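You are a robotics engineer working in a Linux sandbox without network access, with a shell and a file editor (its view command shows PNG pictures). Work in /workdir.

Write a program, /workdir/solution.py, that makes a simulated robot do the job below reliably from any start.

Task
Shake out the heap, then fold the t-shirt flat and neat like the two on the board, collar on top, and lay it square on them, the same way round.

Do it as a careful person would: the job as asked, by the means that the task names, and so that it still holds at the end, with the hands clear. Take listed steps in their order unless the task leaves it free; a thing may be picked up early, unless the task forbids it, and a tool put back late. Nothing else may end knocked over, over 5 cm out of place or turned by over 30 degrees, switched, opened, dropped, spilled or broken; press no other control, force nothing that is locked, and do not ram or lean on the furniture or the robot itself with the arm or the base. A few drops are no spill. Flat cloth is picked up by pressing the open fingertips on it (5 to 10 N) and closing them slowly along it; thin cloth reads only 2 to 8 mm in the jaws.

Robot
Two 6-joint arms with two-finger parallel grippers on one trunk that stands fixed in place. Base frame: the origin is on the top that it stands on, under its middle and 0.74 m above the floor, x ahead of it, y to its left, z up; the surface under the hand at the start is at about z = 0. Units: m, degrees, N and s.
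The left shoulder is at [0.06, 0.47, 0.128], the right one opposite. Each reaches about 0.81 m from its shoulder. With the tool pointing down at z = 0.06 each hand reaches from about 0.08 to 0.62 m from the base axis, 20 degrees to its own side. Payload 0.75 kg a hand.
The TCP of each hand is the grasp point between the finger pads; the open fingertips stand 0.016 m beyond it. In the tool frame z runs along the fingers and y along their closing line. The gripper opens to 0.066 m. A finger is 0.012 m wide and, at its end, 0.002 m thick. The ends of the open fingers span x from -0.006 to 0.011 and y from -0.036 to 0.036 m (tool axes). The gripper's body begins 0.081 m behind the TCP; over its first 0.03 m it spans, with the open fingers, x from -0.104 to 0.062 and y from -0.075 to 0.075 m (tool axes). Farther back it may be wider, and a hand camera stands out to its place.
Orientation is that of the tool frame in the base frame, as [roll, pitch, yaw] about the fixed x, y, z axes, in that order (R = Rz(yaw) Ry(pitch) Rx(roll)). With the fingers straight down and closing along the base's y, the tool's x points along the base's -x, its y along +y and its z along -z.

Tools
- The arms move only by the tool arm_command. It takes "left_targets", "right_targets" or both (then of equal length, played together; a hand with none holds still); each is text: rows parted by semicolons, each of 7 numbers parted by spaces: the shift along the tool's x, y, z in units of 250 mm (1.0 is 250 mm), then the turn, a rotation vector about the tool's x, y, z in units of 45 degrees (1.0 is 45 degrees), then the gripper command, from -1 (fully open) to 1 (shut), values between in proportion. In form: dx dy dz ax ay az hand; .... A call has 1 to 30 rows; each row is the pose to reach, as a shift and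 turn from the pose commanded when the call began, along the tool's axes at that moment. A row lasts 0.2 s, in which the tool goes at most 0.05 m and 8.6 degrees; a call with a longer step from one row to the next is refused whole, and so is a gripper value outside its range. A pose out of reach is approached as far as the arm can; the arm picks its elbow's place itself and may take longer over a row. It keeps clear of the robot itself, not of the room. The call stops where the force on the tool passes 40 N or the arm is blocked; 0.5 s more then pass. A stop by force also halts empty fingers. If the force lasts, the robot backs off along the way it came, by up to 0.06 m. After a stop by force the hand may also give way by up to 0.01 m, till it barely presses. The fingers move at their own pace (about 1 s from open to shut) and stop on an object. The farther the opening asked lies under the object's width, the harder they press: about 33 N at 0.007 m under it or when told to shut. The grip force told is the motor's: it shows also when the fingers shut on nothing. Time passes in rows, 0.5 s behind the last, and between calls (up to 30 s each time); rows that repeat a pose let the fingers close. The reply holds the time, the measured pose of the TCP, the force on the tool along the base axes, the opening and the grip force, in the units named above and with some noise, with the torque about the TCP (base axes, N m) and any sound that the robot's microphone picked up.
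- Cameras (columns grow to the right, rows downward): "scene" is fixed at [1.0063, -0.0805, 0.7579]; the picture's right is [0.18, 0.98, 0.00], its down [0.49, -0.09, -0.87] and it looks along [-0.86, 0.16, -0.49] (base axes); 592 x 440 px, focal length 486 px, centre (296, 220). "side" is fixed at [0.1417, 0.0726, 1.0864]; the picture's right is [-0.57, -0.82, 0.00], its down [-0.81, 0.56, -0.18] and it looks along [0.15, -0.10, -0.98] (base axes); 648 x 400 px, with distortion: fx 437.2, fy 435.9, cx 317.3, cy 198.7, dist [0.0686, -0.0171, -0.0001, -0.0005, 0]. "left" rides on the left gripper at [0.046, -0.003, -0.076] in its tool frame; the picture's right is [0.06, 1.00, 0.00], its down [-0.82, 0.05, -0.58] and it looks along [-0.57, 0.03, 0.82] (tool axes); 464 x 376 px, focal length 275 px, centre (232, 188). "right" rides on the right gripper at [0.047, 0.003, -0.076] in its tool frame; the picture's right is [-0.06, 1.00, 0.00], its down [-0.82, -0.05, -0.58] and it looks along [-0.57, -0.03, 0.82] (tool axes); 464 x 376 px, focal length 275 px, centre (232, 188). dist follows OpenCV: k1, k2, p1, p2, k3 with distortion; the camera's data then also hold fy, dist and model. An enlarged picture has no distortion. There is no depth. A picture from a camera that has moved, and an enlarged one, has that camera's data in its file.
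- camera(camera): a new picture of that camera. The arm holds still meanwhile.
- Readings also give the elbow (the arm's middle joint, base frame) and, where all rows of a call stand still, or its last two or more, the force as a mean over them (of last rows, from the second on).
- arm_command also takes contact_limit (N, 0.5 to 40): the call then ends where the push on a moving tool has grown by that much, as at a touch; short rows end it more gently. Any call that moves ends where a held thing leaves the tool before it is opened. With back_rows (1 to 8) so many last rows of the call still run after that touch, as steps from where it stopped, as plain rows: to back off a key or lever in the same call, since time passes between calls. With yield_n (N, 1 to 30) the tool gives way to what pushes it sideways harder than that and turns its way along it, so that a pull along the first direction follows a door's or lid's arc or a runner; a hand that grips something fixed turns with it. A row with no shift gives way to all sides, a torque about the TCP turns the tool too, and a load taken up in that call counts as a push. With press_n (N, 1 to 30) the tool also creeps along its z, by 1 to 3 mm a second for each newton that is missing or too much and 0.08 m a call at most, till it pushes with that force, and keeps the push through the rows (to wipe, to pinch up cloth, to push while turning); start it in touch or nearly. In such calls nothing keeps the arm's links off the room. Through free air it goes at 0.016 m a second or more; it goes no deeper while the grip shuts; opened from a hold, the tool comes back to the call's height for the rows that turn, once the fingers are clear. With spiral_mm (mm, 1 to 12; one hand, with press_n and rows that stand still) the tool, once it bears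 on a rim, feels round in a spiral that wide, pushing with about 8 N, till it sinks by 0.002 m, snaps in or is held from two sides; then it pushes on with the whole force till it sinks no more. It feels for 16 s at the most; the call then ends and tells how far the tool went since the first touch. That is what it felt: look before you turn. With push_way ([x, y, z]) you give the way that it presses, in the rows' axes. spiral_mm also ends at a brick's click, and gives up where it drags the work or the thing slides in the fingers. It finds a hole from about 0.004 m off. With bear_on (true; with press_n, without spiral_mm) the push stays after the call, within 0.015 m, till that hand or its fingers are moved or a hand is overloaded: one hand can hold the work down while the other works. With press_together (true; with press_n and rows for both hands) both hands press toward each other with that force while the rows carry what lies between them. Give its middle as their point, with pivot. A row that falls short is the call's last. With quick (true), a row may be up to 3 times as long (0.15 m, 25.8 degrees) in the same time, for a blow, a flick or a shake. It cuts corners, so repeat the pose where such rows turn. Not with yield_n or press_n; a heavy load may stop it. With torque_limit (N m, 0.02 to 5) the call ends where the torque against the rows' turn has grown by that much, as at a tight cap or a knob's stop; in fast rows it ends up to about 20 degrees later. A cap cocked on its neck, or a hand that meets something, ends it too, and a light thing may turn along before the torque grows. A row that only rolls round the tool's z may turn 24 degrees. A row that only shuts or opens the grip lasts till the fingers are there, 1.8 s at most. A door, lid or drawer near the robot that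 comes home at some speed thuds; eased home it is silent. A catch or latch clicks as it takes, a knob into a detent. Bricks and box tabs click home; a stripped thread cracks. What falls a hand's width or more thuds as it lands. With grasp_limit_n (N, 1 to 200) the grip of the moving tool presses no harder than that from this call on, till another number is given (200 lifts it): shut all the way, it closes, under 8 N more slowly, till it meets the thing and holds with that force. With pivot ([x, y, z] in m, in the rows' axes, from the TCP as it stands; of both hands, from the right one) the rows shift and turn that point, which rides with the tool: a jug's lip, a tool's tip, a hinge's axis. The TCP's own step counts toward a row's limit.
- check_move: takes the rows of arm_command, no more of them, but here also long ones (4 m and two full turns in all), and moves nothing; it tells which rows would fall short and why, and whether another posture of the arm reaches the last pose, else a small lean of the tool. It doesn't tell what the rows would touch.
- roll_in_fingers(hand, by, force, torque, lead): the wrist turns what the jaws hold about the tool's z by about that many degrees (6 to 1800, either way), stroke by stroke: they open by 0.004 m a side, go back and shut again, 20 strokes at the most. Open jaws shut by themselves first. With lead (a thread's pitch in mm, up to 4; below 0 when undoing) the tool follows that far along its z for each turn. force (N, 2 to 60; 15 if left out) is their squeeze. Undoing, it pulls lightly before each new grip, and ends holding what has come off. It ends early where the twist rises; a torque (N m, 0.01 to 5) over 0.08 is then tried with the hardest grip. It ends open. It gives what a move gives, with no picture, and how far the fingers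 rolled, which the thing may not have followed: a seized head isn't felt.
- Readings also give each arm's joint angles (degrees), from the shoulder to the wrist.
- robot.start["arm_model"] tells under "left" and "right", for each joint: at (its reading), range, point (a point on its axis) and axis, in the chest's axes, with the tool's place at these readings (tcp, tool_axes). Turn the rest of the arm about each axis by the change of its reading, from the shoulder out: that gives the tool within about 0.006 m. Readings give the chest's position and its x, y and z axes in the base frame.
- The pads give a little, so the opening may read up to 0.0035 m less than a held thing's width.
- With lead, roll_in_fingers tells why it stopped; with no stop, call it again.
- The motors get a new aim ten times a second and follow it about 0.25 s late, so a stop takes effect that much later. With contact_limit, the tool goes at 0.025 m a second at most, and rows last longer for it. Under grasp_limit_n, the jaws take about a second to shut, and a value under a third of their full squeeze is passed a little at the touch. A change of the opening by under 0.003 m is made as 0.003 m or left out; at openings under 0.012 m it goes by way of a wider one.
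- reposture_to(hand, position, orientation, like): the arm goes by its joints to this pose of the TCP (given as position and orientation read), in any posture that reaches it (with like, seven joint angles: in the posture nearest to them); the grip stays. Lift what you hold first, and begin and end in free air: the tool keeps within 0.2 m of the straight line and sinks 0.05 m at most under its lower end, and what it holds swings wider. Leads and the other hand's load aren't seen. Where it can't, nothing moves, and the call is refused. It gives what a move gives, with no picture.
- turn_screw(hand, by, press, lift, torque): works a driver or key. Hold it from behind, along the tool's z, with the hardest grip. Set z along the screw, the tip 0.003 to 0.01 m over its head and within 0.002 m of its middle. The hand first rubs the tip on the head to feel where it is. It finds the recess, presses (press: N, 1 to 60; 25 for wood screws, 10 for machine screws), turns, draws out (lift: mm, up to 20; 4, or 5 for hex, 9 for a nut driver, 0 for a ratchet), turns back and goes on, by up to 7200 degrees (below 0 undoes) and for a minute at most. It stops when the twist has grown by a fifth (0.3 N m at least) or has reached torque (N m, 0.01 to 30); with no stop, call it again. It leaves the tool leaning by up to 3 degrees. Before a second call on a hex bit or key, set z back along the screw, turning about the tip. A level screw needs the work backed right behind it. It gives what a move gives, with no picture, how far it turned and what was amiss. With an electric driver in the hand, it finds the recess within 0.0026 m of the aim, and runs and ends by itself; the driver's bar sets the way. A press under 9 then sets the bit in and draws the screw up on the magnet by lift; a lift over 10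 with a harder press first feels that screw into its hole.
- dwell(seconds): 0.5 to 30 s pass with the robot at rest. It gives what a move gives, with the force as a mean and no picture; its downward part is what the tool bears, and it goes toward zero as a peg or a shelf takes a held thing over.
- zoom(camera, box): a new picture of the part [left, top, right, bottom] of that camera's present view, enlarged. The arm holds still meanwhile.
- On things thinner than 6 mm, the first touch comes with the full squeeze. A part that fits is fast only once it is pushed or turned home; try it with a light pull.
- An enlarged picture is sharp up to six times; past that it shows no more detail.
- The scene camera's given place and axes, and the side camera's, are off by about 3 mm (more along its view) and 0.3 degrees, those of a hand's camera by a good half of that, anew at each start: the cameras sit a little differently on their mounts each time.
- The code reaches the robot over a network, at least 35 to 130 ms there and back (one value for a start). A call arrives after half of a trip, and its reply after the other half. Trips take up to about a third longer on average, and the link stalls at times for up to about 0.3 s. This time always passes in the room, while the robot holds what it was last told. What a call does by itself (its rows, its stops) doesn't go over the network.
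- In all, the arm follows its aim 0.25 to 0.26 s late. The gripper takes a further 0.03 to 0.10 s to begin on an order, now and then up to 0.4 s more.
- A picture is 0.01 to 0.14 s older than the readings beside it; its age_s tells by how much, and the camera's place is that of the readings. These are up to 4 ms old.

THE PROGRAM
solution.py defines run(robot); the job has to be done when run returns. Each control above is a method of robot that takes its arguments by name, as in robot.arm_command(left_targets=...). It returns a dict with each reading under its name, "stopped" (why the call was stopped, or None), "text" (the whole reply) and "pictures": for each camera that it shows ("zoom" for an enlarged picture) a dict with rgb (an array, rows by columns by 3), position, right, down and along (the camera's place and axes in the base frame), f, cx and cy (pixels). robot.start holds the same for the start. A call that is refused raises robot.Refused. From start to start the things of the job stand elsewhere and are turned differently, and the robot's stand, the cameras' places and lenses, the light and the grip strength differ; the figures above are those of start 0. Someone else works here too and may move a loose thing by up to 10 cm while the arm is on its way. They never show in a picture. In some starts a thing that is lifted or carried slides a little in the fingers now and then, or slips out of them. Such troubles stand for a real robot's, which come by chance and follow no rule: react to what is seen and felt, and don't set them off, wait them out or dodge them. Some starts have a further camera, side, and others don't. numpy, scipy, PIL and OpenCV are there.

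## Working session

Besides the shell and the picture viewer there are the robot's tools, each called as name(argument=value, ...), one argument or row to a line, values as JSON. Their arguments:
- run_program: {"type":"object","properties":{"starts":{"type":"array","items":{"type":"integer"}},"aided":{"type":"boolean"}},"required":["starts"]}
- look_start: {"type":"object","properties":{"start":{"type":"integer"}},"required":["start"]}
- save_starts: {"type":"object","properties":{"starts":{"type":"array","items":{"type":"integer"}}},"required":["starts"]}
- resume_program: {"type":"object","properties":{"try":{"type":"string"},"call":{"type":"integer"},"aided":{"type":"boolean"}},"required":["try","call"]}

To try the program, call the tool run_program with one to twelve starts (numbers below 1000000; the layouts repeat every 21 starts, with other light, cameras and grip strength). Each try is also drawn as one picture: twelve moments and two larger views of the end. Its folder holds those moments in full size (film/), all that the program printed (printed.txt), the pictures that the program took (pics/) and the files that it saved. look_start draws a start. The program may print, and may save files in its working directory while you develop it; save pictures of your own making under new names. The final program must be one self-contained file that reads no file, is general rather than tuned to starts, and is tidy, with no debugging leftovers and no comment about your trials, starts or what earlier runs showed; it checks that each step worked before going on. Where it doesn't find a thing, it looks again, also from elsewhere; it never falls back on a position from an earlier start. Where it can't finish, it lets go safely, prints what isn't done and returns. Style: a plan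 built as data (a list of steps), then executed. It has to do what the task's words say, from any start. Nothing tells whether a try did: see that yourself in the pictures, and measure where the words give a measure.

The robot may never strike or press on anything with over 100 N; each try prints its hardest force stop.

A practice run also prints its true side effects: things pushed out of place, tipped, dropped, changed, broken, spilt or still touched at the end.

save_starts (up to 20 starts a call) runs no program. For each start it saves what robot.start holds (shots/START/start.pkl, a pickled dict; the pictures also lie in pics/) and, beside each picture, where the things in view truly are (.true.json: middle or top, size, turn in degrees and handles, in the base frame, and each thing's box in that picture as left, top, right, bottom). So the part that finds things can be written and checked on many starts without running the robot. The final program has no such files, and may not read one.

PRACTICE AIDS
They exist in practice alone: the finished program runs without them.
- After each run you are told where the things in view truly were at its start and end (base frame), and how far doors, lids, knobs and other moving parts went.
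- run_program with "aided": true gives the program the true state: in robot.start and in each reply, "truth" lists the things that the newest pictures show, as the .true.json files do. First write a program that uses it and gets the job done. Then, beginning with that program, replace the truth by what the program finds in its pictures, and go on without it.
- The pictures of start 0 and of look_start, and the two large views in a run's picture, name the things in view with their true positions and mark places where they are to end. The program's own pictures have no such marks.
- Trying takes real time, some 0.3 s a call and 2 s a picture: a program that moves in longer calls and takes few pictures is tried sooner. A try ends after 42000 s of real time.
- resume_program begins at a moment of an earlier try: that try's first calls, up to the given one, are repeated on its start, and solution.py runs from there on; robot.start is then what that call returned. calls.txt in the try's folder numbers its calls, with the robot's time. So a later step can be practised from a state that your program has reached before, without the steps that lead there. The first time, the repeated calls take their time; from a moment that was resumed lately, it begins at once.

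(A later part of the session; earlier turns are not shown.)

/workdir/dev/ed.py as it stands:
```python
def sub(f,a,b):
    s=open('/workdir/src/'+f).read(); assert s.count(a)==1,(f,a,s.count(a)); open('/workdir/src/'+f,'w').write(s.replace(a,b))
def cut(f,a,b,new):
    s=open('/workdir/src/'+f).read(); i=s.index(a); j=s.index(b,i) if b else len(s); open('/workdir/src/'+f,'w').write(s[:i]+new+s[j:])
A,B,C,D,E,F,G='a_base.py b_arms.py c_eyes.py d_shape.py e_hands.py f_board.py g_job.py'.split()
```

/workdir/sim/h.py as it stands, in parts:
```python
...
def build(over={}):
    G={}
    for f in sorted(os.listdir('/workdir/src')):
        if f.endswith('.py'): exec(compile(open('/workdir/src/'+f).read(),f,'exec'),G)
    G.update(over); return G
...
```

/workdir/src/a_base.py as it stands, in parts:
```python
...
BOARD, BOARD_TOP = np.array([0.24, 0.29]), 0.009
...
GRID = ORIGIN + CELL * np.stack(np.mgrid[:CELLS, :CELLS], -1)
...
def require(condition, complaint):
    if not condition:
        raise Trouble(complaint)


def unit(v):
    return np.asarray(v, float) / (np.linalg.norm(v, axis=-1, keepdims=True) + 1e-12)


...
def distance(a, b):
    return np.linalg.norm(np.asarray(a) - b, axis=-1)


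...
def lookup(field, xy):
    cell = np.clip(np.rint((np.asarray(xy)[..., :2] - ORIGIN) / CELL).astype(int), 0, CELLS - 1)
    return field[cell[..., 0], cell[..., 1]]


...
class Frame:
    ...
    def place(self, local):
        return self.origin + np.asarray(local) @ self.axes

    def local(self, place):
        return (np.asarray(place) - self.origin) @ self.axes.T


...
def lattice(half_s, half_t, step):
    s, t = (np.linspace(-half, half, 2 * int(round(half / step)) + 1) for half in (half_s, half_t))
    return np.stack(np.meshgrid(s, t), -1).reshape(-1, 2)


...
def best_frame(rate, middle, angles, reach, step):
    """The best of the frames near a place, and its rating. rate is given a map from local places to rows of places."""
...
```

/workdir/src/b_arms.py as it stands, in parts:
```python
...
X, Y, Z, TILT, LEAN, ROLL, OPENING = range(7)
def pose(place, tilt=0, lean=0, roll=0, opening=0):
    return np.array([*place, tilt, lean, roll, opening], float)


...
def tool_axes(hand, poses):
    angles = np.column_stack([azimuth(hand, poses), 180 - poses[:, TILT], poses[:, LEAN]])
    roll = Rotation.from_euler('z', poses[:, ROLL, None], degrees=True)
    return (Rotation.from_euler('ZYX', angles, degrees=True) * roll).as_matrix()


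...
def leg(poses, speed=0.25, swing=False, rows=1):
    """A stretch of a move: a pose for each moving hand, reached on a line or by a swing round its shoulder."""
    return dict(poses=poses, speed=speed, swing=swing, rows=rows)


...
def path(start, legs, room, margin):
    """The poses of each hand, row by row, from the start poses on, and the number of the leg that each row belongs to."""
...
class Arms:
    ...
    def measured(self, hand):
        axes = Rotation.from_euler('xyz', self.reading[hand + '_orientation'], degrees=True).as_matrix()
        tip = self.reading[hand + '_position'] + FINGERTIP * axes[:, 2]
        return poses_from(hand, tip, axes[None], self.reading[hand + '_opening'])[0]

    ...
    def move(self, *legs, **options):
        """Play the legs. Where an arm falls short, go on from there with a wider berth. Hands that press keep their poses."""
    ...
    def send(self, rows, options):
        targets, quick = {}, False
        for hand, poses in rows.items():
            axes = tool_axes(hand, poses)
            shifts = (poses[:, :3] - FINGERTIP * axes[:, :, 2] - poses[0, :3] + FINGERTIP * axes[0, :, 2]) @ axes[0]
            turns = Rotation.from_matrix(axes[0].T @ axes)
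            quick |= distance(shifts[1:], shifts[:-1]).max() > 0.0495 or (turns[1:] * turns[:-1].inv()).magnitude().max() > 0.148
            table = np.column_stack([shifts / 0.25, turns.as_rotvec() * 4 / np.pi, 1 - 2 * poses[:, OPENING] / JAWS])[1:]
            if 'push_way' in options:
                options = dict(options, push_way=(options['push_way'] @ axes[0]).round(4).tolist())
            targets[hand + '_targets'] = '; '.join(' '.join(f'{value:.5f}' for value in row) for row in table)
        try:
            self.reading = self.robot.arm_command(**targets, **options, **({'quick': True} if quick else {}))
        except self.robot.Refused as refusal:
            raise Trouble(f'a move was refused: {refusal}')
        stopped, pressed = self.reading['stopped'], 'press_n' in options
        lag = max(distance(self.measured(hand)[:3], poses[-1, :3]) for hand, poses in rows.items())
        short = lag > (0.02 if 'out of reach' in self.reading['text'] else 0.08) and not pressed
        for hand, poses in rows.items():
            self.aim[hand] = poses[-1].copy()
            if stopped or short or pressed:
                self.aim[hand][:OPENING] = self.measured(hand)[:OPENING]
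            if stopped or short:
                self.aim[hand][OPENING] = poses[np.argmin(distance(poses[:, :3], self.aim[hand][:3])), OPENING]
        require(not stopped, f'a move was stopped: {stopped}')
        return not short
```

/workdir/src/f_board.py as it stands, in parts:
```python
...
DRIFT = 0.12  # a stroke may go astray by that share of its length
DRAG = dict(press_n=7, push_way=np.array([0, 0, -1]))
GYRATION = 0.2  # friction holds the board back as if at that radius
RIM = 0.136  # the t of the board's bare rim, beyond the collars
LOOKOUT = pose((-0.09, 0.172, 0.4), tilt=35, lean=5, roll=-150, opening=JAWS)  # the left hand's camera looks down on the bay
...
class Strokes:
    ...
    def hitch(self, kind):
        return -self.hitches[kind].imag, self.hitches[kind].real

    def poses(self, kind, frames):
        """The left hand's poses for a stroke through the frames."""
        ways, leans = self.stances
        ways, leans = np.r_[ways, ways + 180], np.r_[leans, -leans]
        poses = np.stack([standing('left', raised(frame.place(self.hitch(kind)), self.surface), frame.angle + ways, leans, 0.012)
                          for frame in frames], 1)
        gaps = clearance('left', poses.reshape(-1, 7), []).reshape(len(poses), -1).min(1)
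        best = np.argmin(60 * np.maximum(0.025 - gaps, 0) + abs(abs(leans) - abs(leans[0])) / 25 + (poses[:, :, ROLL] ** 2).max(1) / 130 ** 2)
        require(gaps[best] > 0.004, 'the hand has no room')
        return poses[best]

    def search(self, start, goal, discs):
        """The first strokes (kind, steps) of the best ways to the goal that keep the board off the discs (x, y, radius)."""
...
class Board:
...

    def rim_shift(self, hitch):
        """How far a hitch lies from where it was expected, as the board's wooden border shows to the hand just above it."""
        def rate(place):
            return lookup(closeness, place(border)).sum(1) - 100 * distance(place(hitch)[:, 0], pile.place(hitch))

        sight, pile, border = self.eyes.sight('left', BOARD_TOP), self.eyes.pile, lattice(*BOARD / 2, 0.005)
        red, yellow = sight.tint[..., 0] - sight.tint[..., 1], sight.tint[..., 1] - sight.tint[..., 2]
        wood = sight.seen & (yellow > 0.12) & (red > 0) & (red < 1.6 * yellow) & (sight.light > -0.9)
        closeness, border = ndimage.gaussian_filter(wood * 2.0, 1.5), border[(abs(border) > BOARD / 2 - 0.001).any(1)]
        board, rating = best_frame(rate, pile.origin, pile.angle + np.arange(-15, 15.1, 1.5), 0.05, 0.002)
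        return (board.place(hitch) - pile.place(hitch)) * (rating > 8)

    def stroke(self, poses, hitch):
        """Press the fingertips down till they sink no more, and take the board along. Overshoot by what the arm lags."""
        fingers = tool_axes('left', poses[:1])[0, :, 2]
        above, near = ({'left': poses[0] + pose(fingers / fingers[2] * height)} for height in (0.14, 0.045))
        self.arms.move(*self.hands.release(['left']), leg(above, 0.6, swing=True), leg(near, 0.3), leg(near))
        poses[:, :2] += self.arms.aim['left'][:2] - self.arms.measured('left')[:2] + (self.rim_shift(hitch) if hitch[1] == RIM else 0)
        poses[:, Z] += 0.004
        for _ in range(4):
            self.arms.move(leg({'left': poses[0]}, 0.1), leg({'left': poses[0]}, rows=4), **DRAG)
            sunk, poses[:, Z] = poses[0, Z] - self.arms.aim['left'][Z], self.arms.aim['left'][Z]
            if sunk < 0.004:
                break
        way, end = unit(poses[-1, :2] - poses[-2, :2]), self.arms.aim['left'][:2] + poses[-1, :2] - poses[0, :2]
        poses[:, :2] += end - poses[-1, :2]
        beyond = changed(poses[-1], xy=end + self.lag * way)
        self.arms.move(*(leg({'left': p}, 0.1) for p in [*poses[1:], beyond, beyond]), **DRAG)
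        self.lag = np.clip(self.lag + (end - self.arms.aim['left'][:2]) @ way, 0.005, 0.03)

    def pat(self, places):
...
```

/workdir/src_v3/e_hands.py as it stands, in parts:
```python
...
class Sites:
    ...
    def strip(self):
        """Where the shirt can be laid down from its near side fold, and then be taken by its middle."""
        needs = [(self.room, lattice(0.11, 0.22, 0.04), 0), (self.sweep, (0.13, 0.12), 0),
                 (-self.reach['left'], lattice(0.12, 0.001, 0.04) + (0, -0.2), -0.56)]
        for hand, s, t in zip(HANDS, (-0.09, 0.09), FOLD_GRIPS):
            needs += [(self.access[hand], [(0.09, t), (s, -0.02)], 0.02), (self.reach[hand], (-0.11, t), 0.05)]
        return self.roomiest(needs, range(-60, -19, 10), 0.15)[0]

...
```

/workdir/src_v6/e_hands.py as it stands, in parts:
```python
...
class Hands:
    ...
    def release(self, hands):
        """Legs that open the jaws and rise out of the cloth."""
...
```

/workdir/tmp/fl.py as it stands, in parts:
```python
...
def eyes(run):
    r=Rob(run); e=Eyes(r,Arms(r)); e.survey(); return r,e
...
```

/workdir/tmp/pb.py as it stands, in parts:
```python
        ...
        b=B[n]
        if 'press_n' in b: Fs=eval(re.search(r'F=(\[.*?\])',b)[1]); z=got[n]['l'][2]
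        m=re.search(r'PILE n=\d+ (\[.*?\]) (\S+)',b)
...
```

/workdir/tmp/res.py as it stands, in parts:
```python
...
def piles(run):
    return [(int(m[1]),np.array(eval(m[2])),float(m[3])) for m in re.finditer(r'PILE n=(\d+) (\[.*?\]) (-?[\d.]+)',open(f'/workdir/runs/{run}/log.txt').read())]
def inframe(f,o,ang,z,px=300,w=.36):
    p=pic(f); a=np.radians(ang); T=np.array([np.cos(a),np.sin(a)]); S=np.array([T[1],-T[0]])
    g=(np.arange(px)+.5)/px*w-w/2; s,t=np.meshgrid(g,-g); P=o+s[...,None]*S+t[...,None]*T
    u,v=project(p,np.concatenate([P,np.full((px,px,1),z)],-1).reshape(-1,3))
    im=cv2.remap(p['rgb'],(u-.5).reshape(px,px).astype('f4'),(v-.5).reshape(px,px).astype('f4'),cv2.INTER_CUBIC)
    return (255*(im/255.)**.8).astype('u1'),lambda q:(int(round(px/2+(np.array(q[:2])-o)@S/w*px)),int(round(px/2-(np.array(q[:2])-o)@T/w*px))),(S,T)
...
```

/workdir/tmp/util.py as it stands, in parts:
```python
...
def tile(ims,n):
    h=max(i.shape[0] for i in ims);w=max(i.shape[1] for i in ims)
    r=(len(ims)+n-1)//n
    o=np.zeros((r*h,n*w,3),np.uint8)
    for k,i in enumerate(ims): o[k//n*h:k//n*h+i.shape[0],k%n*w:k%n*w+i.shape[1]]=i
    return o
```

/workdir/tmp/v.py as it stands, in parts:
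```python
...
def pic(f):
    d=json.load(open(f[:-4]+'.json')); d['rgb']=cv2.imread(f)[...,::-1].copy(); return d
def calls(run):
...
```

```bash
cd /workdir/tmp; cat > rl.py <<'E'
"""rl.py RUN lane lo hi: compact stroke log"""
import sys,re
L=open(f'/workdir/runs/{sys.argv[1]}_start{sys.argv[2]}/log.txt').read().splitlines(); lo,hi=map(int,sys.argv[3:5]); n=0; show=False
for l in L:
    m=re.match(r'\[(\d+) t=(\S+)',l)
    if m: n=int(m[1]); show='stroke' in l and 'arm_command' in l; head=f"{n} {'P' if 'press_n' in l else ' '}{'STOP' if 'STOP' in l else ''} r{(re.search(r'left_targets=(\d+)',l) or [0,0])[1]}"
    if not lo<=n<=hi: continue
    if show and l.startswith('     l p='): F=re.search(r'F=(\[.*?\])',l)[1]
    if show and l.startswith('     l aim'): print(head,l[7:].replace('.0,',',').replace('.0]',']').replace(' ',''),'F',F.replace(' ',''))
    elif show and 'TEXT' in l and len(sys.argv)>5: print(l[:330])
    elif re.match(r'  (STROKE|RIM|PILE|AT)',l): print('  '+re.sub(r', ',',',l)[:170].replace('s=','').strip())
E
python rl.py 020 1 24 56; python rl.py 020 15 38 49 t
```

```text
  PILE n=26 [-0.169,0.132] 21.8
  STROKE (-0.07,-0.08) 30x3 -> [-0.142,0.158] 16.9
27   r11 aim=[-0.267,0.162,0.095][0,0,-24]got=[-0.269,0.165,0.096][-0,-0,-23] F [-0.5,0.5,2.2]
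28 P r7 aim=[-0.265,0.159,0.054][0,0,-24]got=[-0.27,0.163,0.049][0,-0,-23] F [0.6,1.9,6.8]
29 P r5 aim=[-0.265,0.159,0.049][0,0,-24]got=[-0.268,0.162,0.048][0,0,-24] F [0.1,3.4,8.2]
30 P r5 aim=[-0.236,0.2,0.048][0,0,-19]got=[-0.233,0.191,0.047][0,-0,-20] F [-4.8,-5.7,8.3]
  PILE n=33 [-0.136,0.154] 16.6
  STROKE (-0.07,-0.08) 15x13 -> [0.026,0.2] -1.8
34   r11 aim=[-0.232,0.194,0.095][0,0,-18]got=[-0.226,0.198,0.092][-1,0,-17] F [-0.9,-1.0,2.3]
35 P r7 aim=[-0.237,0.189,0.054][0,0,-18]got=[-0.231,0.194,0.047][-1,0,-17] F [1.4,0.8,8.6]
36 P r5 aim=[-0.237,0.189,0.047][0,0,-18]got=[-0.234,0.192,0.047][-0,0,-18] F [5.9,4.6,10.3]
37 P r15 aim=[-0.05,0.267,0.047][0,0,18]got=[-0.06,0.262,0.045][1,0,17] F [-5.6,-4.1,7.8]
  PILE n=40 [0.02,0.193] -1.4
  STROKE (-0.05,0.14) 165x13 -> [-0.154,0.188] 13.9
41   r9 aim=[0.199,0.254,0.102][-2,25,95]got=[0.204,0.258,0.1][-3,24,96] F [0.4,0.5,1.6]
42   r2 aim=[0.178,0.247,0.054][-2,25,95]got=[0.184,0.253,0.053][-4,24,97] F [-0.2,-1.0,2.4]
  RIM n=43 shift=[0.0,0.0] board=[-0.004,0.191],2.0
44 P r7 aim=[0.151,0.234,0.013][-2,25,95]got=[0.16,0.242,0.01][-4,24,97] F [3.7,1.0,1.8]
  AT [0.16,0.242,0.01,-3.647,24.061,96.673,0.012] f=[0.023,0.192],-2.0 f=[0.025,0.188],-1.0 [-0.004,0.191],2.0
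46 P r15 aim=[-0.043,0.272,0.01][22,13,28]got=[-0.045,0.269,0.008][23,12,28] F [2.8,3.4,12.3]
  AT [-0.045,0.269,0.008,22.948,12.372,28.488,0.012] f=[-0.139,0.16],22.0 f=[-0.136,0.157],23.0 [-0.16,0.153],24.0
  PILE n=50 [-0.145,0.166] 20.1
  STROKE (-0.10,0.14) 165x11 -> [-0.256,0.103] 38.3
51   r9 aim=[-0.011,0.321,0.102][17,14,33]got=[-0.01,0.321,0.101][16,14,33] F [0.8,-0.6,2.0]
52   r2 aim=[-0.032,0.314,0.054][21,14,33]got=[-0.032,0.314,0.05][20,14,33] F [0.7,-0.3,3.3]
  RIM n=53 shift=[0.0,0.0] board=[-0.16,0.153],24.0
  STROKE (-0.10,0.14) 165x11 -> [-0.256,0.103] 38.3
56   r7 aim=[-0.032,0.314,0.054][21,14,33]got=[-0.032,0.311,0.051][21,14,33] F [0.9,-0.8,2.7]
  PILE n=40 [0.007,0.182] -3.9
  STROKE (-0.05,0.14) 165x13 -> [-0.168,0.185] 11.3
     TEXT left joints allow a turn about the tool's z of: [50.0, -290.0]
41   r8 aim=[0.209,0.241,0.149][-2,25,94]got=[0.213,0.241,0.149][-1,24,94] F [0.7,-0.5,2.6]
     TEXT left joints allow a turn about the tool's z of: [50.0, -300.0]
42   r3 aim=[0.167,0.229,0.054][-2,25,94]got=[0.173,0.228,0.055][-1,24,94] F [0.3,-1.1,2.9]
  RIM n=43 shift=[0.0,0.0] board=[-0.012,0.181],-1.0
     TEXT left joints allow a turn about the tool's z of: [40.0, -300.0]
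44 P r7 aim=[0.14,0.224,0.013][-2,25,94]got=[0.148,0.221,0.002][-1,25,94] F [2.1,4.5,18.2]
  AT [0.148,0.221,0.002,-0.97,24.901,94.457,0.011] f=[0.011,0.187],-4.0 f=[0.014,0.184],-4.0 [-0.012,0.181],-1.0
     TEXT left joints allow a turn about the tool's z of: [40.0, -300.0]
46 P r5 aim=[0.14,0.224,0.002][-2,25,94]got=[0.147,0.222,0.002][-1,24,94] F [7.7,0.1,11.8]
  AT [0.147,0.222,0.002,-1.011,24.29,94.006,0.012] f=[0.011,0.187],-4.0 f=[0.014,0.184],-4.0 [-0.012,0.181],-1.0
     TEXT left joints allow a turn about the tool's z of: [70.0, -200.0] | stops so far: 1, the hardest at 40 N | stopped in row 12 (left hand): the force on the tool passed its limit at 40 N (the readings are from after the stop); the commanded pose is now the measured one
  STROKE (-0.05,0.14) 165x13 -> [-0.168,0.185] 11.3
```

```bash
cd /workdir/tmp; python rl.py 020 1 0 24; echo; python rl.py 019 65 238 275 | cut -c1-150; for s in 0 1 2 4 5 8 13 15 16 17 18 20; do echo -n "$s "; grep -m1 "  AT " ../runs/020_start$s/log.txt | cut -c1-170 | sed 's/, /,/g'; done; python - <<'E'
import cv2,numpy as np,re
ims=[]
for s in (1,15,0,2,4,5):
    n=int(re.search(r'RIM n=(\d+)',open(f'/workdir/runs/020_start{s}/log.txt').read())[1])
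    ims.append(cv2.resize(cv2.imread(f'/workdir/runs/020_start{s}/my{n:03d}_left.png'),(348,282)))
cv2.imwrite('o.png',np.vstack([np.hstack(ims[:3]),np.hstack(ims[3:])]))
E
```

```text
  PILE n=12 [-0.23,0.149] 50.1
  STROKE (-0.07,-0.08) 15x11 -> [-0.14,0.259] 34.5
13   r12 aim=[-0.331,0.129,0.095][0,0,-9]got=[-0.328,0.131,0.078][-2,-1,-9] F [-1.0,-1.5,3.1]
14 P r7 aim=[-0.335,0.126,0.054][0,0,-9]got=[-0.332,0.128,0.047][-1,-1,-9] F [4.1,4.7,10.1]
15 P r5 aim=[-0.335,0.126,0.047][0,0,-9]got=[-0.332,0.128,0.047][-1,-0,-9] F [5.8,5.8,9.7]
16 P r13 aim=[-0.237,0.274,0.047][0,0,-1]got=[-0.242,0.264,0.046][1,-0,-1] F [-5.5,-5.2,8.0]
  PILE n=19 [-0.125,0.25] 35.0
  STROKE (0.07,0.08) 225x9 -> [-0.16,0.149] 19.4
20   r9 aim=[-0.022,0.242,0.095][0,0,-10]got=[-0.02,0.252,0.099][-1,-0,-9] F [-0.1,-0.2,2.2]
21 P r7 aim=[-0.024,0.233,0.054][0,0,-10]got=[-0.021,0.242,0.047][-1,-0,-9] F [0.0,1.8,7.5]
22 P r5 aim=[-0.024,0.233,0.047][0,0,-10]got=[-0.023,0.237,0.044][-0,0,-10] F [1.5,3.4,8.1]
23 P r11 aim=[-0.069,0.099,0.044][0,0,7]got=[-0.065,0.098,0.046][-0,0,6] F [2.9,7.6,8.0]

  PILE n=249 [-0.22,0.157] 55.3 | f [-0.0,-1.0] -3 | f [4.0,0.0] -1 | s [-0.0,0.0] -2
  STROKE (-0.07,-0.08) 15x8 -> [-0.16,0.233] 38.8
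250   r7 aim=[-0.319,0.128,0.08][0,0,-13]got=[-0.318,0.128,0.075][-1,0,-13] F [-0.2,-1.9,2.2]
251 P r6 aim=[-0.32,0.129,0.054][0,0,-13]got=[-0.319,0.128,0.036][-0,0,-13] F [0.0,-0.3,5.2]
252 P r5 aim=[-0.32,0.129,0.036][0,0,-13]got=[-0.32,0.128,0.032][0,-0,-13] F [-0.6,-1.4,7.0]
253 P r5 aim=[-0.32,0.129,0.032][0,0,-13]got=[-0.32,0.128,0.032][0,-0,-13] F [2.9,1.0,5.9]
254 P r10 aim=[-0.258,0.242,0.032][0,0,-3]got=[-0.262,0.237,0.033][1,-0,-2] F [-4.8,-6.1,9.8]
  PILE n=257 [-0.165,0.252] 45.6
  STROKE (0.07,0.08) 255x9 -> [-0.116,0.163] 24.6
258   r9 aim=[-0.062,0.263,0.08][0,0,14]got=[-0.06,0.272,0.081][-1,-0,13] F [0.5,-0.5,1.4]
259 P r6 aim=[-0.065,0.255,0.054][0,0,14]got=[-0.063,0.264,0.041][-1,-0,14] F [-0.4,1.3,4.8]
260 P r5 aim=[-0.065,0.255,0.041][0,0,14]got=[-0.064,0.259,0.037][-1,0,13] F [1.1,4.2,7.8]
261 P r5 aim=[-0.065,0.255,0.037][0,0,14]got=[-0.065,0.256,0.035][-0,0,14] F [1.5,7.4,9.4]
262 P r11 aim=[-0.018,0.124,0.035][0,0,53]got=[-0.022,0.124,0.035][0,0,52] F [-0.6,6.3,9.0]
  PILE n=266 [-0.123,0.142] 25.0
  STROKE (-0.07,-0.08) 30x10 -> [-0.033,0.205] 1.1
267   r10 aim=[-0.223,0.167,0.08][0,0,-23]got=[-0.218,0.162,0.076][-0,-1,-22] F [-0.1,-0.3,2.2]
268 P r6 aim=[-0.227,0.172,0.054][0,0,-23]got=[-0.221,0.165,0.038][0,-1,-22] F [0.5,0.5,4.4]
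269 P r5 aim=[-0.227,0.172,0.038][0,0,-23]got=[-0.222,0.166,0.034][0,-1,-22] F [1.2,-3.8,7.8]
270 P r12 aim=[-0.109,0.27,0.034][0,0,3]got=[-0.122,0.272,0.035][1,1,2] F [-5.3,-3.7,8.7]
  PILE n=273 [-0.03,0.218] 9.9
  STROKE (-0.00,0.08) 255x3 -> [-0.038,0.183] 3.4
274   r7 aim=[0.049,0.232,0.08][0,0,-13]got=[0.056,0.238,0.081][-1,-1,-11] F [0.6,-0.4,1.4]
275 P r6 aim=[0.041,0.227,0.054][0,0,-13]got=[0.049,0.232,0.041][-1,-1,-11] F [0.6,-0.4,6.1]
0   AT [0.151,0.222,0.008,-1.12,24.479,93.58,0.012] f=[0.008,0.178],-1.0 f=[0.005,0.181],-2.0 s=[0.005,0.177],-1.0
1   AT [0.16,0.242,0.01,-3.647,24.061,96.673,0.012] f=[0.023,0.192],-2.0 f=[0.025,0.188],-1.0 s=[-0.004,0.191],2.0
2   AT [0.16,0.224,0.009,-18.524,15.551,-37.093,0.012] f=[0.021,0.185],-7.0 f=[0.022,0.181],-6.0 s=[0.016,0.19],-5.0
4   AT [0.151,0.247,0.011,-0.549,24.594,91.32,0.012] f=[0.009,0.194],2.0 f=[0.006,0.195],1.0 s=[0.008,0.188],2.0
5   AT [0.14,0.226,0.012,0.963,25.783,87.994,0.011] f=[-0.001,0.179],-1.0 f=[-0.003,0.181],-2.0 s=[0.0,0.179],-1.0
8   AT [0.152,0.214,0.007,-17.515,18.012,-42.263,0.013] f=[0.015,0.171],-4.0 f=[0.011,0.175],-4.0 s=[0.012,0.173],-3.0
13   AT [0.174,0.223,0.001,-0.879,24.323,95.232,0.012] f=[0.027,0.178],1.0 f=[0.024,0.181],0.0 s=[0.025,0.178],1.0
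15   AT [0.148,0.221,0.002,-0.97,24.901,94.457,0.011] f=[0.011,0.187],-4.0 f=[0.014,0.184],-4.0 s=[-0.012,0.181],-1.0
16   AT [0.145,0.241,0.005,-1.564,23.965,92.05,0.011] f=[0.005,0.191],-2.0 f=[0.007,0.188],-2.0 s=[-0.019,0.179],3.0
17   AT [0.162,0.225,0.01,-3.035,23.721,96.606,0.013] f=[0.025,0.177],-3.0 f=[0.022,0.179],-3.0 s=[0.023,0.175],-2.0
18   AT [0.145,0.208,0.006,-0.438,24.234,94.178,0.012] f=[-0.011,0.175],-5.0 s=[-0.006,0.168],-2.0 f=[-0.01,0.172],-5.0
20   AT [0.147,0.222,0.007,-2.237,24.907,95.727,0.013] f=[0.001,0.172],-2.0 f=[-0.002,0.175],-3.0 s=[0.0,0.171],-3.0
```

View /workdir/tmp/o.png

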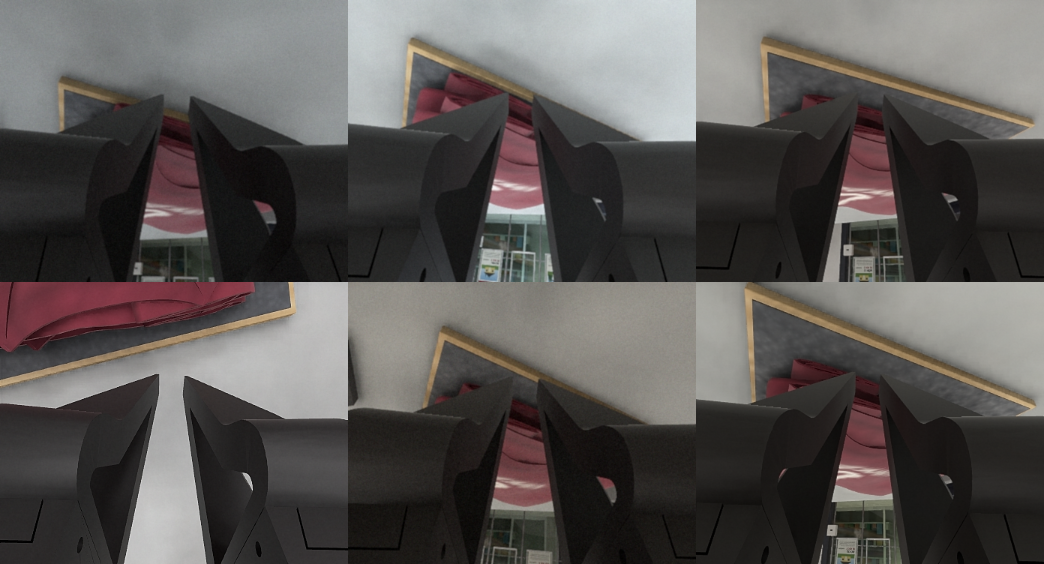

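```bash
cd /workdir/tmp; cat > rs.py <<'E'
"""rs.py RUN lanes: each rim stroke: landing in the true board frame, force, result"""
import sys,re,numpy as np
def loc(b,p):
    a=np.radians(b[2]); return np.array([[np.sin(a),-np.cos(a)],[np.cos(a),np.sin(a)]])@(np.array(p[:2])-b[:2])*1000
f=lambda v:','.join(f'{x:.0f}' for x in v)
for s in sys.argv[2:]:
    o=None; print('lane',s); k=0
    for l in open(f'/workdir/runs/{sys.argv[1]}_start{s}/log.txt').read().splitlines()+['  STROKE (0,0) 0']:
        if l.startswith('  STROKE'):
            if o and len(o)>1 and k<int(__import__('os').environ.get('N',5)): print('  ',*o); k+=1
            o=[' '.join(l.split()[1:3])]; b0=None
        if o is None: continue
        if l.startswith('['): press='press_n' in l; stop='STOP' in l; rows=(re.search(r'left_targets=(\d+)',l) or [0,0])[1]
        if l.startswith('     l p='):
            F=eval(re.search(r'F=(\[.*?\])',l)[1])
            if stop: o.append(f'STOP r{rows} {"P" if press else ""} F{f(F)}')
        if 'RIM' in l: o.append('sh'+f(np.array(eval(re.search(r'shift=(\[.*?\])',l)[1]))*1000))
        m=re.match(r'  AT (\[.*?\]).* s=(\[.*?\]),(\S+)',l)
        if m:
            p=eval(m[1]); b=np.r_[eval(m[2]),float(m[3])]; b0=b if b0 is None else b0
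            sh=[eval(x) for x in re.findall(r'f=(\[.*?\])',l)]
            o.append(f'[{f(loc(b,p))},{p[2]*1000:.0f} F{np.hypot(*F[:2]):.0f}/{F[2]:.0f}'+(f' moved {f(loc(b0,b))},{b[2]-b0[2]:.0f} sh {f(loc(b,sh[0])) if sh else ""}' if np.abs(b-b0)[:2].max()>.004 else '')+']')
E
N=4 python rs.py 020 0 2 4 5 8 13 17 18 20 | cut -c1-200; for r in 013 014 015; do for d in ../runs/${r}_start*; do python - $d <<'E'
import sys,re
L=open(sys.argv[1]+'/log.txt').read()
m=re.findall(r'PILE n=\d+ [^|\n]*\| f (\[.*?\]) \S+ \| f (\[.*?\]) \S+ \| s (\[.*?\])',L)
if m: import numpy as np; print(sys.argv[1][8:].replace('_start',':'),int(max(np.linalg.norm(np.subtract(eval(a),eval(c))) for a,b,c in m)),end='; ')
E
done; done
```

```text
lane 0
   (-0.05,0.14) 165x11 sh1,4 [-48,145,8 F3/4] [-48,146,8 F2/4 moved 5,-9,1 sh -1,3] [-50,144,8 F3/8 moved 28,-153,21 sh -1,3]
   (-0.05,0.14) 165x6 sh0,0 [-58,147,8 F2/-1] [-56,148,7 F0/2 moved 3,-6,0 sh -2,3] [-56,146,7 F6/9 moved 15,-81,12 sh -1,3]
   (-0.10,0.14) 15x2 sh0,0 [-101,151,4 F3/2] [-99,154,3 F4/2] [-101,181,4 F5/15]
   (-0.10,0.14) 0x3 sh0,0 STOP r7 P F2,1,4
lane 2
   (-0.05,0.14) 165x12 sh-10,-15 STOP r8 P F-0,2,2
   (-0.05,0.14) 165x12 sh-8,-17 [-46,140,9 F7/13] [-47,144,7 F5/11 moved 9,-171,15 sh 4,5]
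   (-0.05,0.14) 180x12 sh0,0 [-44,153,5 F4/1] [-43,156,4 F1/2 moved 3,-4,0 sh 4,4] [-40,160,-0 F8/12 moved 46,-175,13 sh 4,5]
   (0.10,0.14) 0x13 sh1,14 [100,152,3 F5/9] [104,158,0 F3/12] [80,339,0 F15/14]
lane 4
   (-0.07,0.00) 345x5 STOP r7 P F-1,-2,1
   (-0.05,0.14) 165x13 sh0,0 [-54,145,11 F5/9] [-56,137,14 F9/15 moved 26,-159,22 sh -5,1]
   (0.05,0.14) 135x5 sh0,0 STOP r7 P F0,2,2
   (0.05,0.14) 135x5 sh0,0 STOP r7 P F-0,1,2
lane 5
   (-0.05,0.14) 165x13 sh0,0 [-49,139,12 F2/4] [-51,139,10 F10/17 moved 24,-165,23 sh 1,-1]
   (-0.05,0.14) 135x9 sh0,0 [-51,144,8 F2/0] [-51,148,7 F1/1 moved 3,-3,-1 sh -3,-3] [-47,150,4 F7/10 moved -36,-91,17 sh -3,-3]
   (0.10,0.14) 75x7 sh-6,11 [100,147,6 F2/6] [101,150,4 F4/6] [8,166,-0 F10/11]
   (0.10,0.14) 75x7 sh-1,12 [103,149,5 F1/4] [107,153,3 F3/9] [5,168,-0 F10/9]
lane 8
   (-0.05,0.14) 135x5 sh-7,-6 [-48,138,7 F4/9] [-49,140,7 F7/9] [-53,138,7 F7/8 moved -33,-45,9 sh 1,3]
   (-0.05,0.14) 180x12 sh2,1 [-46,142,8 F4/6] [-44,142,8 F5/7] [-44,140,9 F7/9 moved 47,-165,14 sh 1,4]
   (-0.10,0.14) 165x13 sh0,0 [-97,147,6 F2/3] [-96,154,3 F4/-0] STOP r15 P F-0,-0,1
   (-0.10,0.14) 165x13 sh0,0 [-96,150,4 F1/3] [-100,153,3 F3/1] STOP r15 P F-1,0,0
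lane 13
   (-0.05,0.14) 165x11 sh2,5 [-42,150,1 F5/11] [-43,150,1 F6/12 moved 4,-7,2 sh 0,2] [-40,152,2 F6/13 moved 14,-157,20 sh -0,2]
   (-0.05,0.14) 105x13 sh0,0 STOP r7 P F2,-0,3
   (-0.05,0.14) 105x13 sh0,0 [-48,146,6 F2/12] [-49,148,5 F5/14] [-72,153,0 F5/0 moved -13,-9,4 sh -0,2]
   (-0.00,0.14) 90x6 sh0,0 [3,143,8 F2/4] [1,147,6 F3/4] [-67,148,6 F12/14 moved -12,-11,5 sh 0,2]
lane 17
   (-0.05,0.14) 165x13 sh0,0 [-55,137,10 F3/8] [-54,134,12 F5/8 moved 31,-158,25 sh -1,2]
   (-0.00,0.14) 135x12 sh0,0 [-4,145,9 F3/-1] [-3,146,9 F2/6] [-13,139,12 F6/8 moved -57,-124,18 sh -2,3]
   (0.05,0.14) 105x8 sh0,0 [53,145,8 F0/1] [55,144,7 F1/1] [-54,142,8 F5/7 moved -1,-33,2 sh -1,2]
   (-0.00,0.14) 90x7 sh0,0 [6,144,7 F2/-1] [5,143,7 F6/6] [-96,142,9 F4/1 moved -0,-6,0 sh -1,2]
lane 18
   (-0.05,0.14) 165x13 sh0,0 STOP r7 P F1,0,4
   (-0.05,0.14) 165x13 sh0,0 STOP r7 P F0,3,3
   (-0.05,0.14) 165x13 sh0,0 STOP r7 P F1,1,4
   (-0.05,0.14) 165x13 sh0,0 STOP r7 P F0,1,3
lane 20
   (-0.05,0.14) 165x12 sh-3,-9 [-59,144,7 F5/8] [-58,144,7 F6/10 moved 4,-5,2 sh -1,1] [-59,136,9 F7/11 moved 16,-164,22 sh -2,1]
   (0.10,0.14) 150x10 sh-13,-20 [77,142,8 F3/5] [77,142,8 F3/3] [76,136,10 F8/10 moved -67,-124,2 sh -2,2]
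   (-0.10,0.14) 60x2 sh9,-45 STOP r9 P F2,-0,3
   (-0.10,0.14) 60x2 sh9,-45 STOP r9 P F1,1,4
014:0 8; 014:1 5; 014:12 4; 014:15 1; 014:16 5; 014:17 3; 014:18 3; 014:2 3; 014:4 8; 014:5 3; 014:7 1; 014:8 2; 015:1 3; 015:10 2; 015:15 8; 015:16 4; 015:18 2; 015:19 4; 015:2 5; 015:7 4; 
```

```bash
cd /workdir/tmp; python - <<'E'
import re,glob,numpy as np
for r in ('015','019','020'):
    out=[]
    for d in sorted(glob.glob(f'/workdir/runs/{r}_start*')):
        L=open(d+'/log.txt').read(); Z=[];Fz=[]
        for b in L.split('  STROKE ')[1:]:
            if ',0.14)' in b[:14]: continue
            m=re.findall(r'press_n[^\n]*\n     l p=[^\n]*F=(\[.*?\])[^\n]*\n(?:.*\n)*?     l aim=.*?got=(\[.*?\])',b.split('PILE')[0])
            if m and len(Z)<3: Z.append(eval(m[-1][1])[2]*1000); Fz.append(eval(m[-1][0])[2])
        if Z: out.append(f"{d.split('start')[1]}:{np.mean(Z):.0f}/{np.mean(Fz):.1f}")
    print(r,*out)
E
python rl.py 020 18 49 52 t | cut -c1-420; python rl.py 020 4 41 45 t | cut -c1-330;  python rl.py 020 8 64 71 | cut -c1-200
```

```text
015 1:46/7.7 10:41/8.3 15:45/10.3 16:41/10.4 18:42/9.2 19:43/10.0 2:34/7.5 7:40/8.3
019 65:34/9.2 67:45/8.3 69:36/7.9 70:39/10.0 71:39/9.6 72:42/9.6 74:40/8.7 77:43/9.1 78:45/9.3 80:40/8.3 81:43/8.2
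020 0:38/9.6 1:46/8.1 13:39/9.3 15:45/8.1 16:42/9.3 17:40/9.2 18:44/8.9 2:34/8.6 20:40/11.4 4:45/9.3 5:37/9.9 8:38/8.8
     TEXT left joints allow a turn about the tool's z of: [50.0, -300.0]
49   r3 aim=[0.16,0.216,0.054][-1,25,93]got=[0.156,0.213,0.054][-2,25,93] F [0.2,0.1,3.3]
  RIM n=50 shift=[0.0,0.0] board=[-0.001,0.168],-2.0
     TEXT left joints allow a turn about the tool's z of: [40.0, -300.0] | stops so far: 1, the hardest at 44 N | stopped in row 5 (left hand): the force on the tool passed its limit at 44 N (the readings are from after the stop); the commanded pose is now the measured one
  STROKE (-0.05,0.14) 165x13 -> [-0.176,0.184] 9.4
  PILE n=42 [-0.049,0.2] 6.7
  STROKE (-0.07,0.00) 345x5 -> [0.018,0.185] 0.6
     TEXT left joints allow a turn about the tool's z of: [160.0, -180.0]
43   r10 aim=[-0.056,0.264,0.095][0,0,9]got=[-0.051,0.268,0.09][-1,-0,9] F [-0.1,-1.2,1.9]
     TEXT left joints allow a turn about the tool's z of: [160.0, -180.0] | stops so far: 1, the hardest at 40 N | stopped in row 5 (left hand): the force on the tool passed its limit at 40 N (the readings are from after the stop); the commanded pose is now the measured one
64   r11 aim=[-0.071,0.297,0.054][24,6,12]got=[-0.073,0.297,0.054][24,5,12] F [0.2,-1.3,3.5]
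  RIM n=65 shift=[0.0,0.0] board=[-0.192,0.143],20.0
66 P r7 aim=[-0.084,0.285,0.013][24,6,12]got=[-0.089,0.282,0.006][25,5,12] F [0.9,-1.6,3.4]
  AT [-0.089,0.282,0.006,24.851,5.435,12.189,0.012] f=[-0.19,0.14],20.0 f=[-0.195,0.142],20.0 [-0.194,0.141],20.0
68 P r5 aim=[-0.084,0.285,0.006][24,6,12]got=[-0.085,0.286,0.003][24,6,12] F [-2.8,-3.5,-0.2]
  AT [-0.085,0.286,0.003,24.163,5.759,12.391,0.012] f=[-0.195,0.142],20.0 f=[-0.19,0.14],20.0 [-0.194,0.141],21.0
  STROKE (-0.10,0.14) 165x13 -> [-0.316,0.074] 39.6
```

```bash
cd /workdir/tmp; cat > fv.py <<'E'
"""fv.py RUN lanes: top views (scene camera, rectified) after each fetch stroke"""
from res import *
ims=[]; N=int(os.environ.get('N',6))
for s in sys.argv[2:]:
    run=f'{sys.argv[1]}_start{s}'; C=calls(run); P=piles(run)[:N]; row=[]
    for n,o,ang in P:
        c=[c for c in C if c[0]<=n and c[1]==os.environ.get('CAM','side')][-1]
        im,_,_=inframe(c[4],np.array([-.08,.2]),0,.009,220,.62); cv2.putText(im,f'{s}:{n} {ang:.0f}',(2,12),0,.45,(0,0,255),1); row.append(im)
    ims+=row+[row[0]*0]*(N-len(row))
cv2.imwrite('o.png',tile(ims,N)[...,::-1])
E
python fv.py 020 1 15 16; for s in 1 15 16; do grep -E "STROKE|PILE" ../runs/020_start$s/log.txt | head -11 | cut -c3-60 | tr '\n' ';' | sed 's/, /,/g;s/STROKE//g;s/PILE n=[0-9]*//g'; echo; done
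```

```text
 [-0.23,0.149] 50.1; (-0.07,-0.08) 15x11 -> [-0.14,0.259] 34.5; [-0.125,0.25] 35.0; (0.07,0.08) 225x9 -> [-0.16,0.149] 19.4; [-0.169,0.132] 21.8; (-0.07,-0.08) 30x3 -> [-0.142,0.158] 16.9; [-0.136,0.154] 16.6; (-0.07,-0.08) 15x13 -> [0.026,0.2] -1.8; [0.02,0.193] -1.4; (-0.05,0.14) 165x13 -> [-0.154,0.188] 13.9; [-0.145,0.166] 20.1;
 [-0.227,0.111] 49.5; (-0.07,-0.08) 30x13 -> [-0.157,0.254] 28.2; [-0.151,0.25] 29.9; (0.07,0.08) 240x8 -> [-0.159,0.156] 16.1; [-0.157,0.149] 15.6; (-0.07,-0.08) 30x10 -> [-0.054,0.215] -0.8; [-0.048,0.218] -0.7; (-0.00,0.08) 330x5 -> [0.015,0.183] -4.4; [0.007,0.182] -3.9; (-0.05,0.14) 165x13 -> [-0.168,0.185] 11.3; (-0.05,0.14) 165x13 -> [-0.168,0.185] 11.3;
 [-0.266,0.222] 71.5; (0.07,0.08) 255x12 -> [-0.149,0.131] 52.3; [-0.153,0.13] 52.7; (-0.07,-0.08) 45x10 -> [-0.148,0.248] 35.3; [-0.152,0.266] 32.3; (0.07,0.08) 240x9 -> [-0.158,0.159] 16.7; [-0.164,0.155] 19.9; (-0.07,-0.08) 30x6 -> [-0.108,0.203] 10.1; [-0.102,0.209] 8.6; (-0.07,0.00) 0x7 -> [-0.008,0.216] -0.2; [-0.02,0.212] 1.4;
```

View /workdir/tmp/o.png

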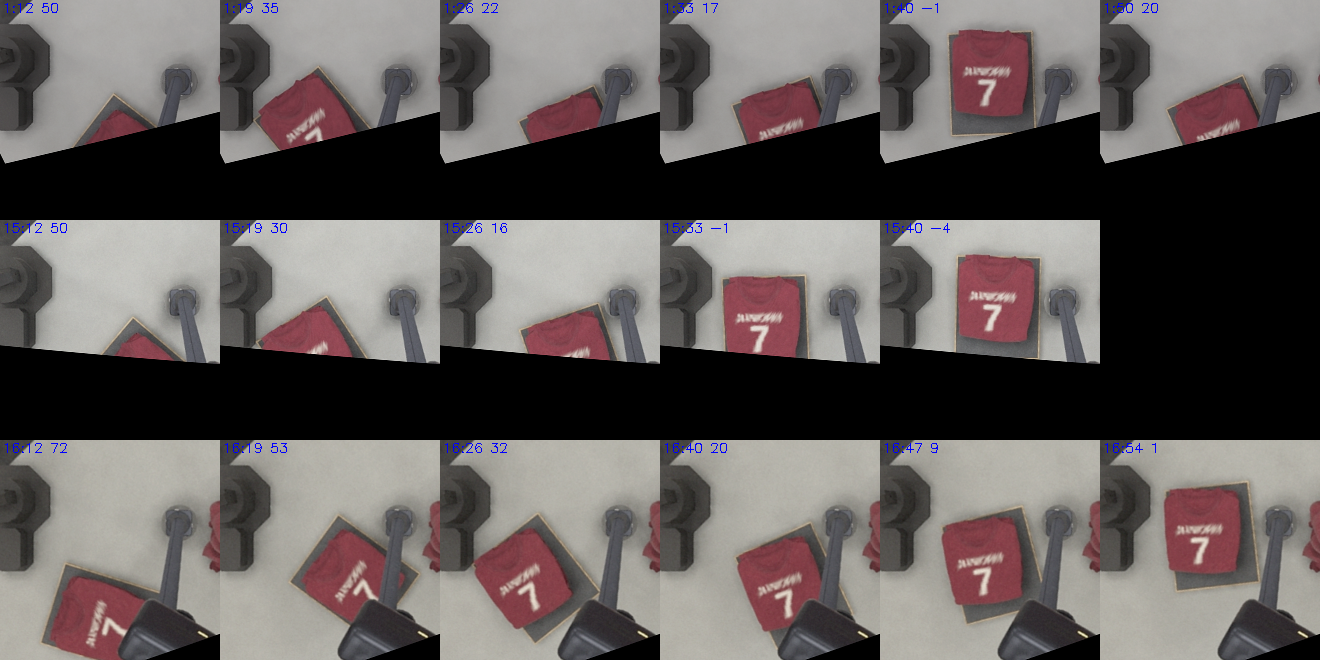

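```bash
cd /workdir; cat > /tmp/e2.py <<'E'
from ed import *
sub(F,"RIM = 0.136","RIM = 0.13")
sub(F,"GYRATION = 0.2 ","GYRATION = 0.18 ")
sub(F,"press_n=7, push_way","press_n=9, push_way")
sub(F,"frame.angle + ways, leans, 0.012)","frame.angle + ways, leans, JAWS_ON_BOARD)")
sub(F,"DRAG = dict","JAWS_ON_BOARD = 0.02\nDRAG = dict")
cut(F,"    def rim_shift(self, hitch):","        way, end = unit(",'''    def rim_shift(self, hitch):
        """How far a hitch lies from where it was expected, as the board's wooden border shows to the hand just above it."""
        def rate(place):
            return lookup(closeness, place(border)).sum(1) - 100 * distance(place(hitch)[:, 0], pile.place(hitch))

        sight, pile, half = self.eyes.sight('left', BOARD_TOP), self.eyes.pile, BOARD / 2 - 0.002
        near = sight.seen & (distance(GRID, pile.place(hitch)) < 0.1)
        table = near & (sight.light >= np.percentile(sight.light[near], 85))
        red, yellow = -np.diff(sight.tint - np.median(sight.tint[table], 0)).transpose(2, 0, 1)
        wood = sight.seen & (yellow > 0.12) & (red > 0) & (red < 1.6 * yellow) & (sight.light > sight.light[table].mean() - 1)
        closeness, border = ndimage.gaussian_filter(wood * 2.0, 1.5), lattice(*half, 0.005)
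        border = border[(abs(border) > half - 0.001).any(1)]
        board, rating = best_frame(rate, pile.origin, pile.angle + np.arange(-15, 15.1, 1.5), 0.05, 0.002)
        require(rating > 8, 'the rim of the board is not seen')
        return board.place(hitch) - pile.place(hitch)

    def stroke(self, poses, hitch):
        """Press the fingertips down till they sink no more, and take the board along. Overshoot by what the arm lags."""
        fingers = tool_axes('left', poses[:1])[0, :, 2]
        poses[:, Z] += 0.013
        above, near = ({'left': poses[0] + pose(fingers / fingers[2] * height)} for height in (0.13, 0.035))
        self.arms.move(*self.hands.release(['left']), leg(above, 0.6, swing=True), leg(near, 0.3), leg(near))
        poses[:, :2] += self.arms.aim['left'][:2] - self.arms.measured('left')[:2] + (self.rim_shift(hitch) if hitch[1] == RIM else 0)
        self.arms.move(leg({'left': poses[0]}, 0.08))
        for _ in range(4):
            self.arms.move(leg({'left': poses[0]}, rows=6), **DRAG)
            sunk, poses[:, Z] = poses[0, Z] - self.arms.aim['left'][Z], self.arms.aim['left'][Z]
            if sunk < 0.004:
                break
''')
E
PYTHONPATH=dev python /tmp/e2.py; cd tmp; cat > rt.py <<'E'
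"""rt.py RUN lanes: replay rim_shift on the hover pictures; error against the true board"""
from res import *
sys.path[:0]=['/workdir/sim']
from h import build
G=build(); ims=[]; bf=G['best_frame']; last=[0]
def bf2(*a): last[0]=bf(*a); return last[0]
G['best_frame']=bf2
for s in sys.argv[2:]:
    d=f'/workdir/runs/{sys.argv[1]}_start{s}'; out=[]
    for l in open(d+'/log.txt'):
        m=re.search(r'PILE n=\d+ (\[.*?\]) (\S+)',l)
        if m: P=G['Frame'](eval(m[1]),float(m[2]))
        m=re.match(r'  STROKE (\(.*?\))',l)
        if m: h=eval(m[1])[0],G['RIM']
        m=re.search(r'RIM n=(\d+) .*board=(\[.*?\]),(\S+)',l)
        if m and len(out)<5:
            p=pic(f'{d}/my{int(m[1]):03d}_left.png'); B=G['Board'].__new__(G['Board']); B.eyes=type('E',(),dict(pile=P,sight=lambda s,c,z:G['Sight'](p,z,[])))()
            try: T=G['Frame'](eval(m[2]),float(m[3])); e=T.local(P.place(h)+B.rim_shift(h))-h; e0=T.local(P.place(h))-h; out.append(f"{e0[1]*1000:.0f}>{e[0]*1000:.0f},{e[1]*1000:.0f}{'io'[int(np.dot(p['down'][:2],P.axes[1])>0)]}({last[0][1]:.0f})")
            except G['Trouble']: out.append(f'none({last[0][1]:.0f})')
    print(s,*out)
E
python rt.py 020 0 1 2 4 5 8 13 15 16 17 18 20
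```

```text
0 2>-2,6i(84) 5>-1,7i(81) 10>0,5i(57) 9>2,6i(48) 9>1,5i(59)
1 27>-2,-7i(36) 25>-20,2i(62) 25>-5,2i(58) 25>-28,-1i(61) 25>-5,2i(63)
2 15>-5,1o(41) 16>0,2o(43) 13>-5,13i(82) -1>-8,16i(32) 6>-11,22i(33)
4 7>11,-2i(57) 4>12,-13i(56) 5>12,-12i(57) 7>16,-12i(59) 9>13,-11i(55)
5 2>-3,5i(89) 3>-2,10i(83) -4>-3,10i(46) -2>-3,10i(45) 5>5,14i(58)
8 7>-1,5o(40) 4>0,10i(89) 11>2,3i(78) 15>4,5i(86) 15>4,5i(81)
13 4>-3,11i(78) 6>10,15i(52) 11>8,18i(57) 3>6,11i(57)
15 21>7,10i(41) none(0) none(0) none(0) none(0)
16 28>7,7i(22) none(6) none(8) 35>-1,-1i(40) 35>2,-1i(43)
17 -1>5,5i(92) 4>10,-2i(85) 2>7,-10i(75) 5>7,-11i(82) 8>-1,-13i(61)
18 3>-0,-0i(88) 3>-1,1i(91) 5>1,2i(87) 6>-0,1i(91) 8>-2,0i(91)
20 15>9,8i(73) 15>6,-3i(42) 24>1,-20i(88) 24>1,-20i(80) 24>1,-20i(86)
```

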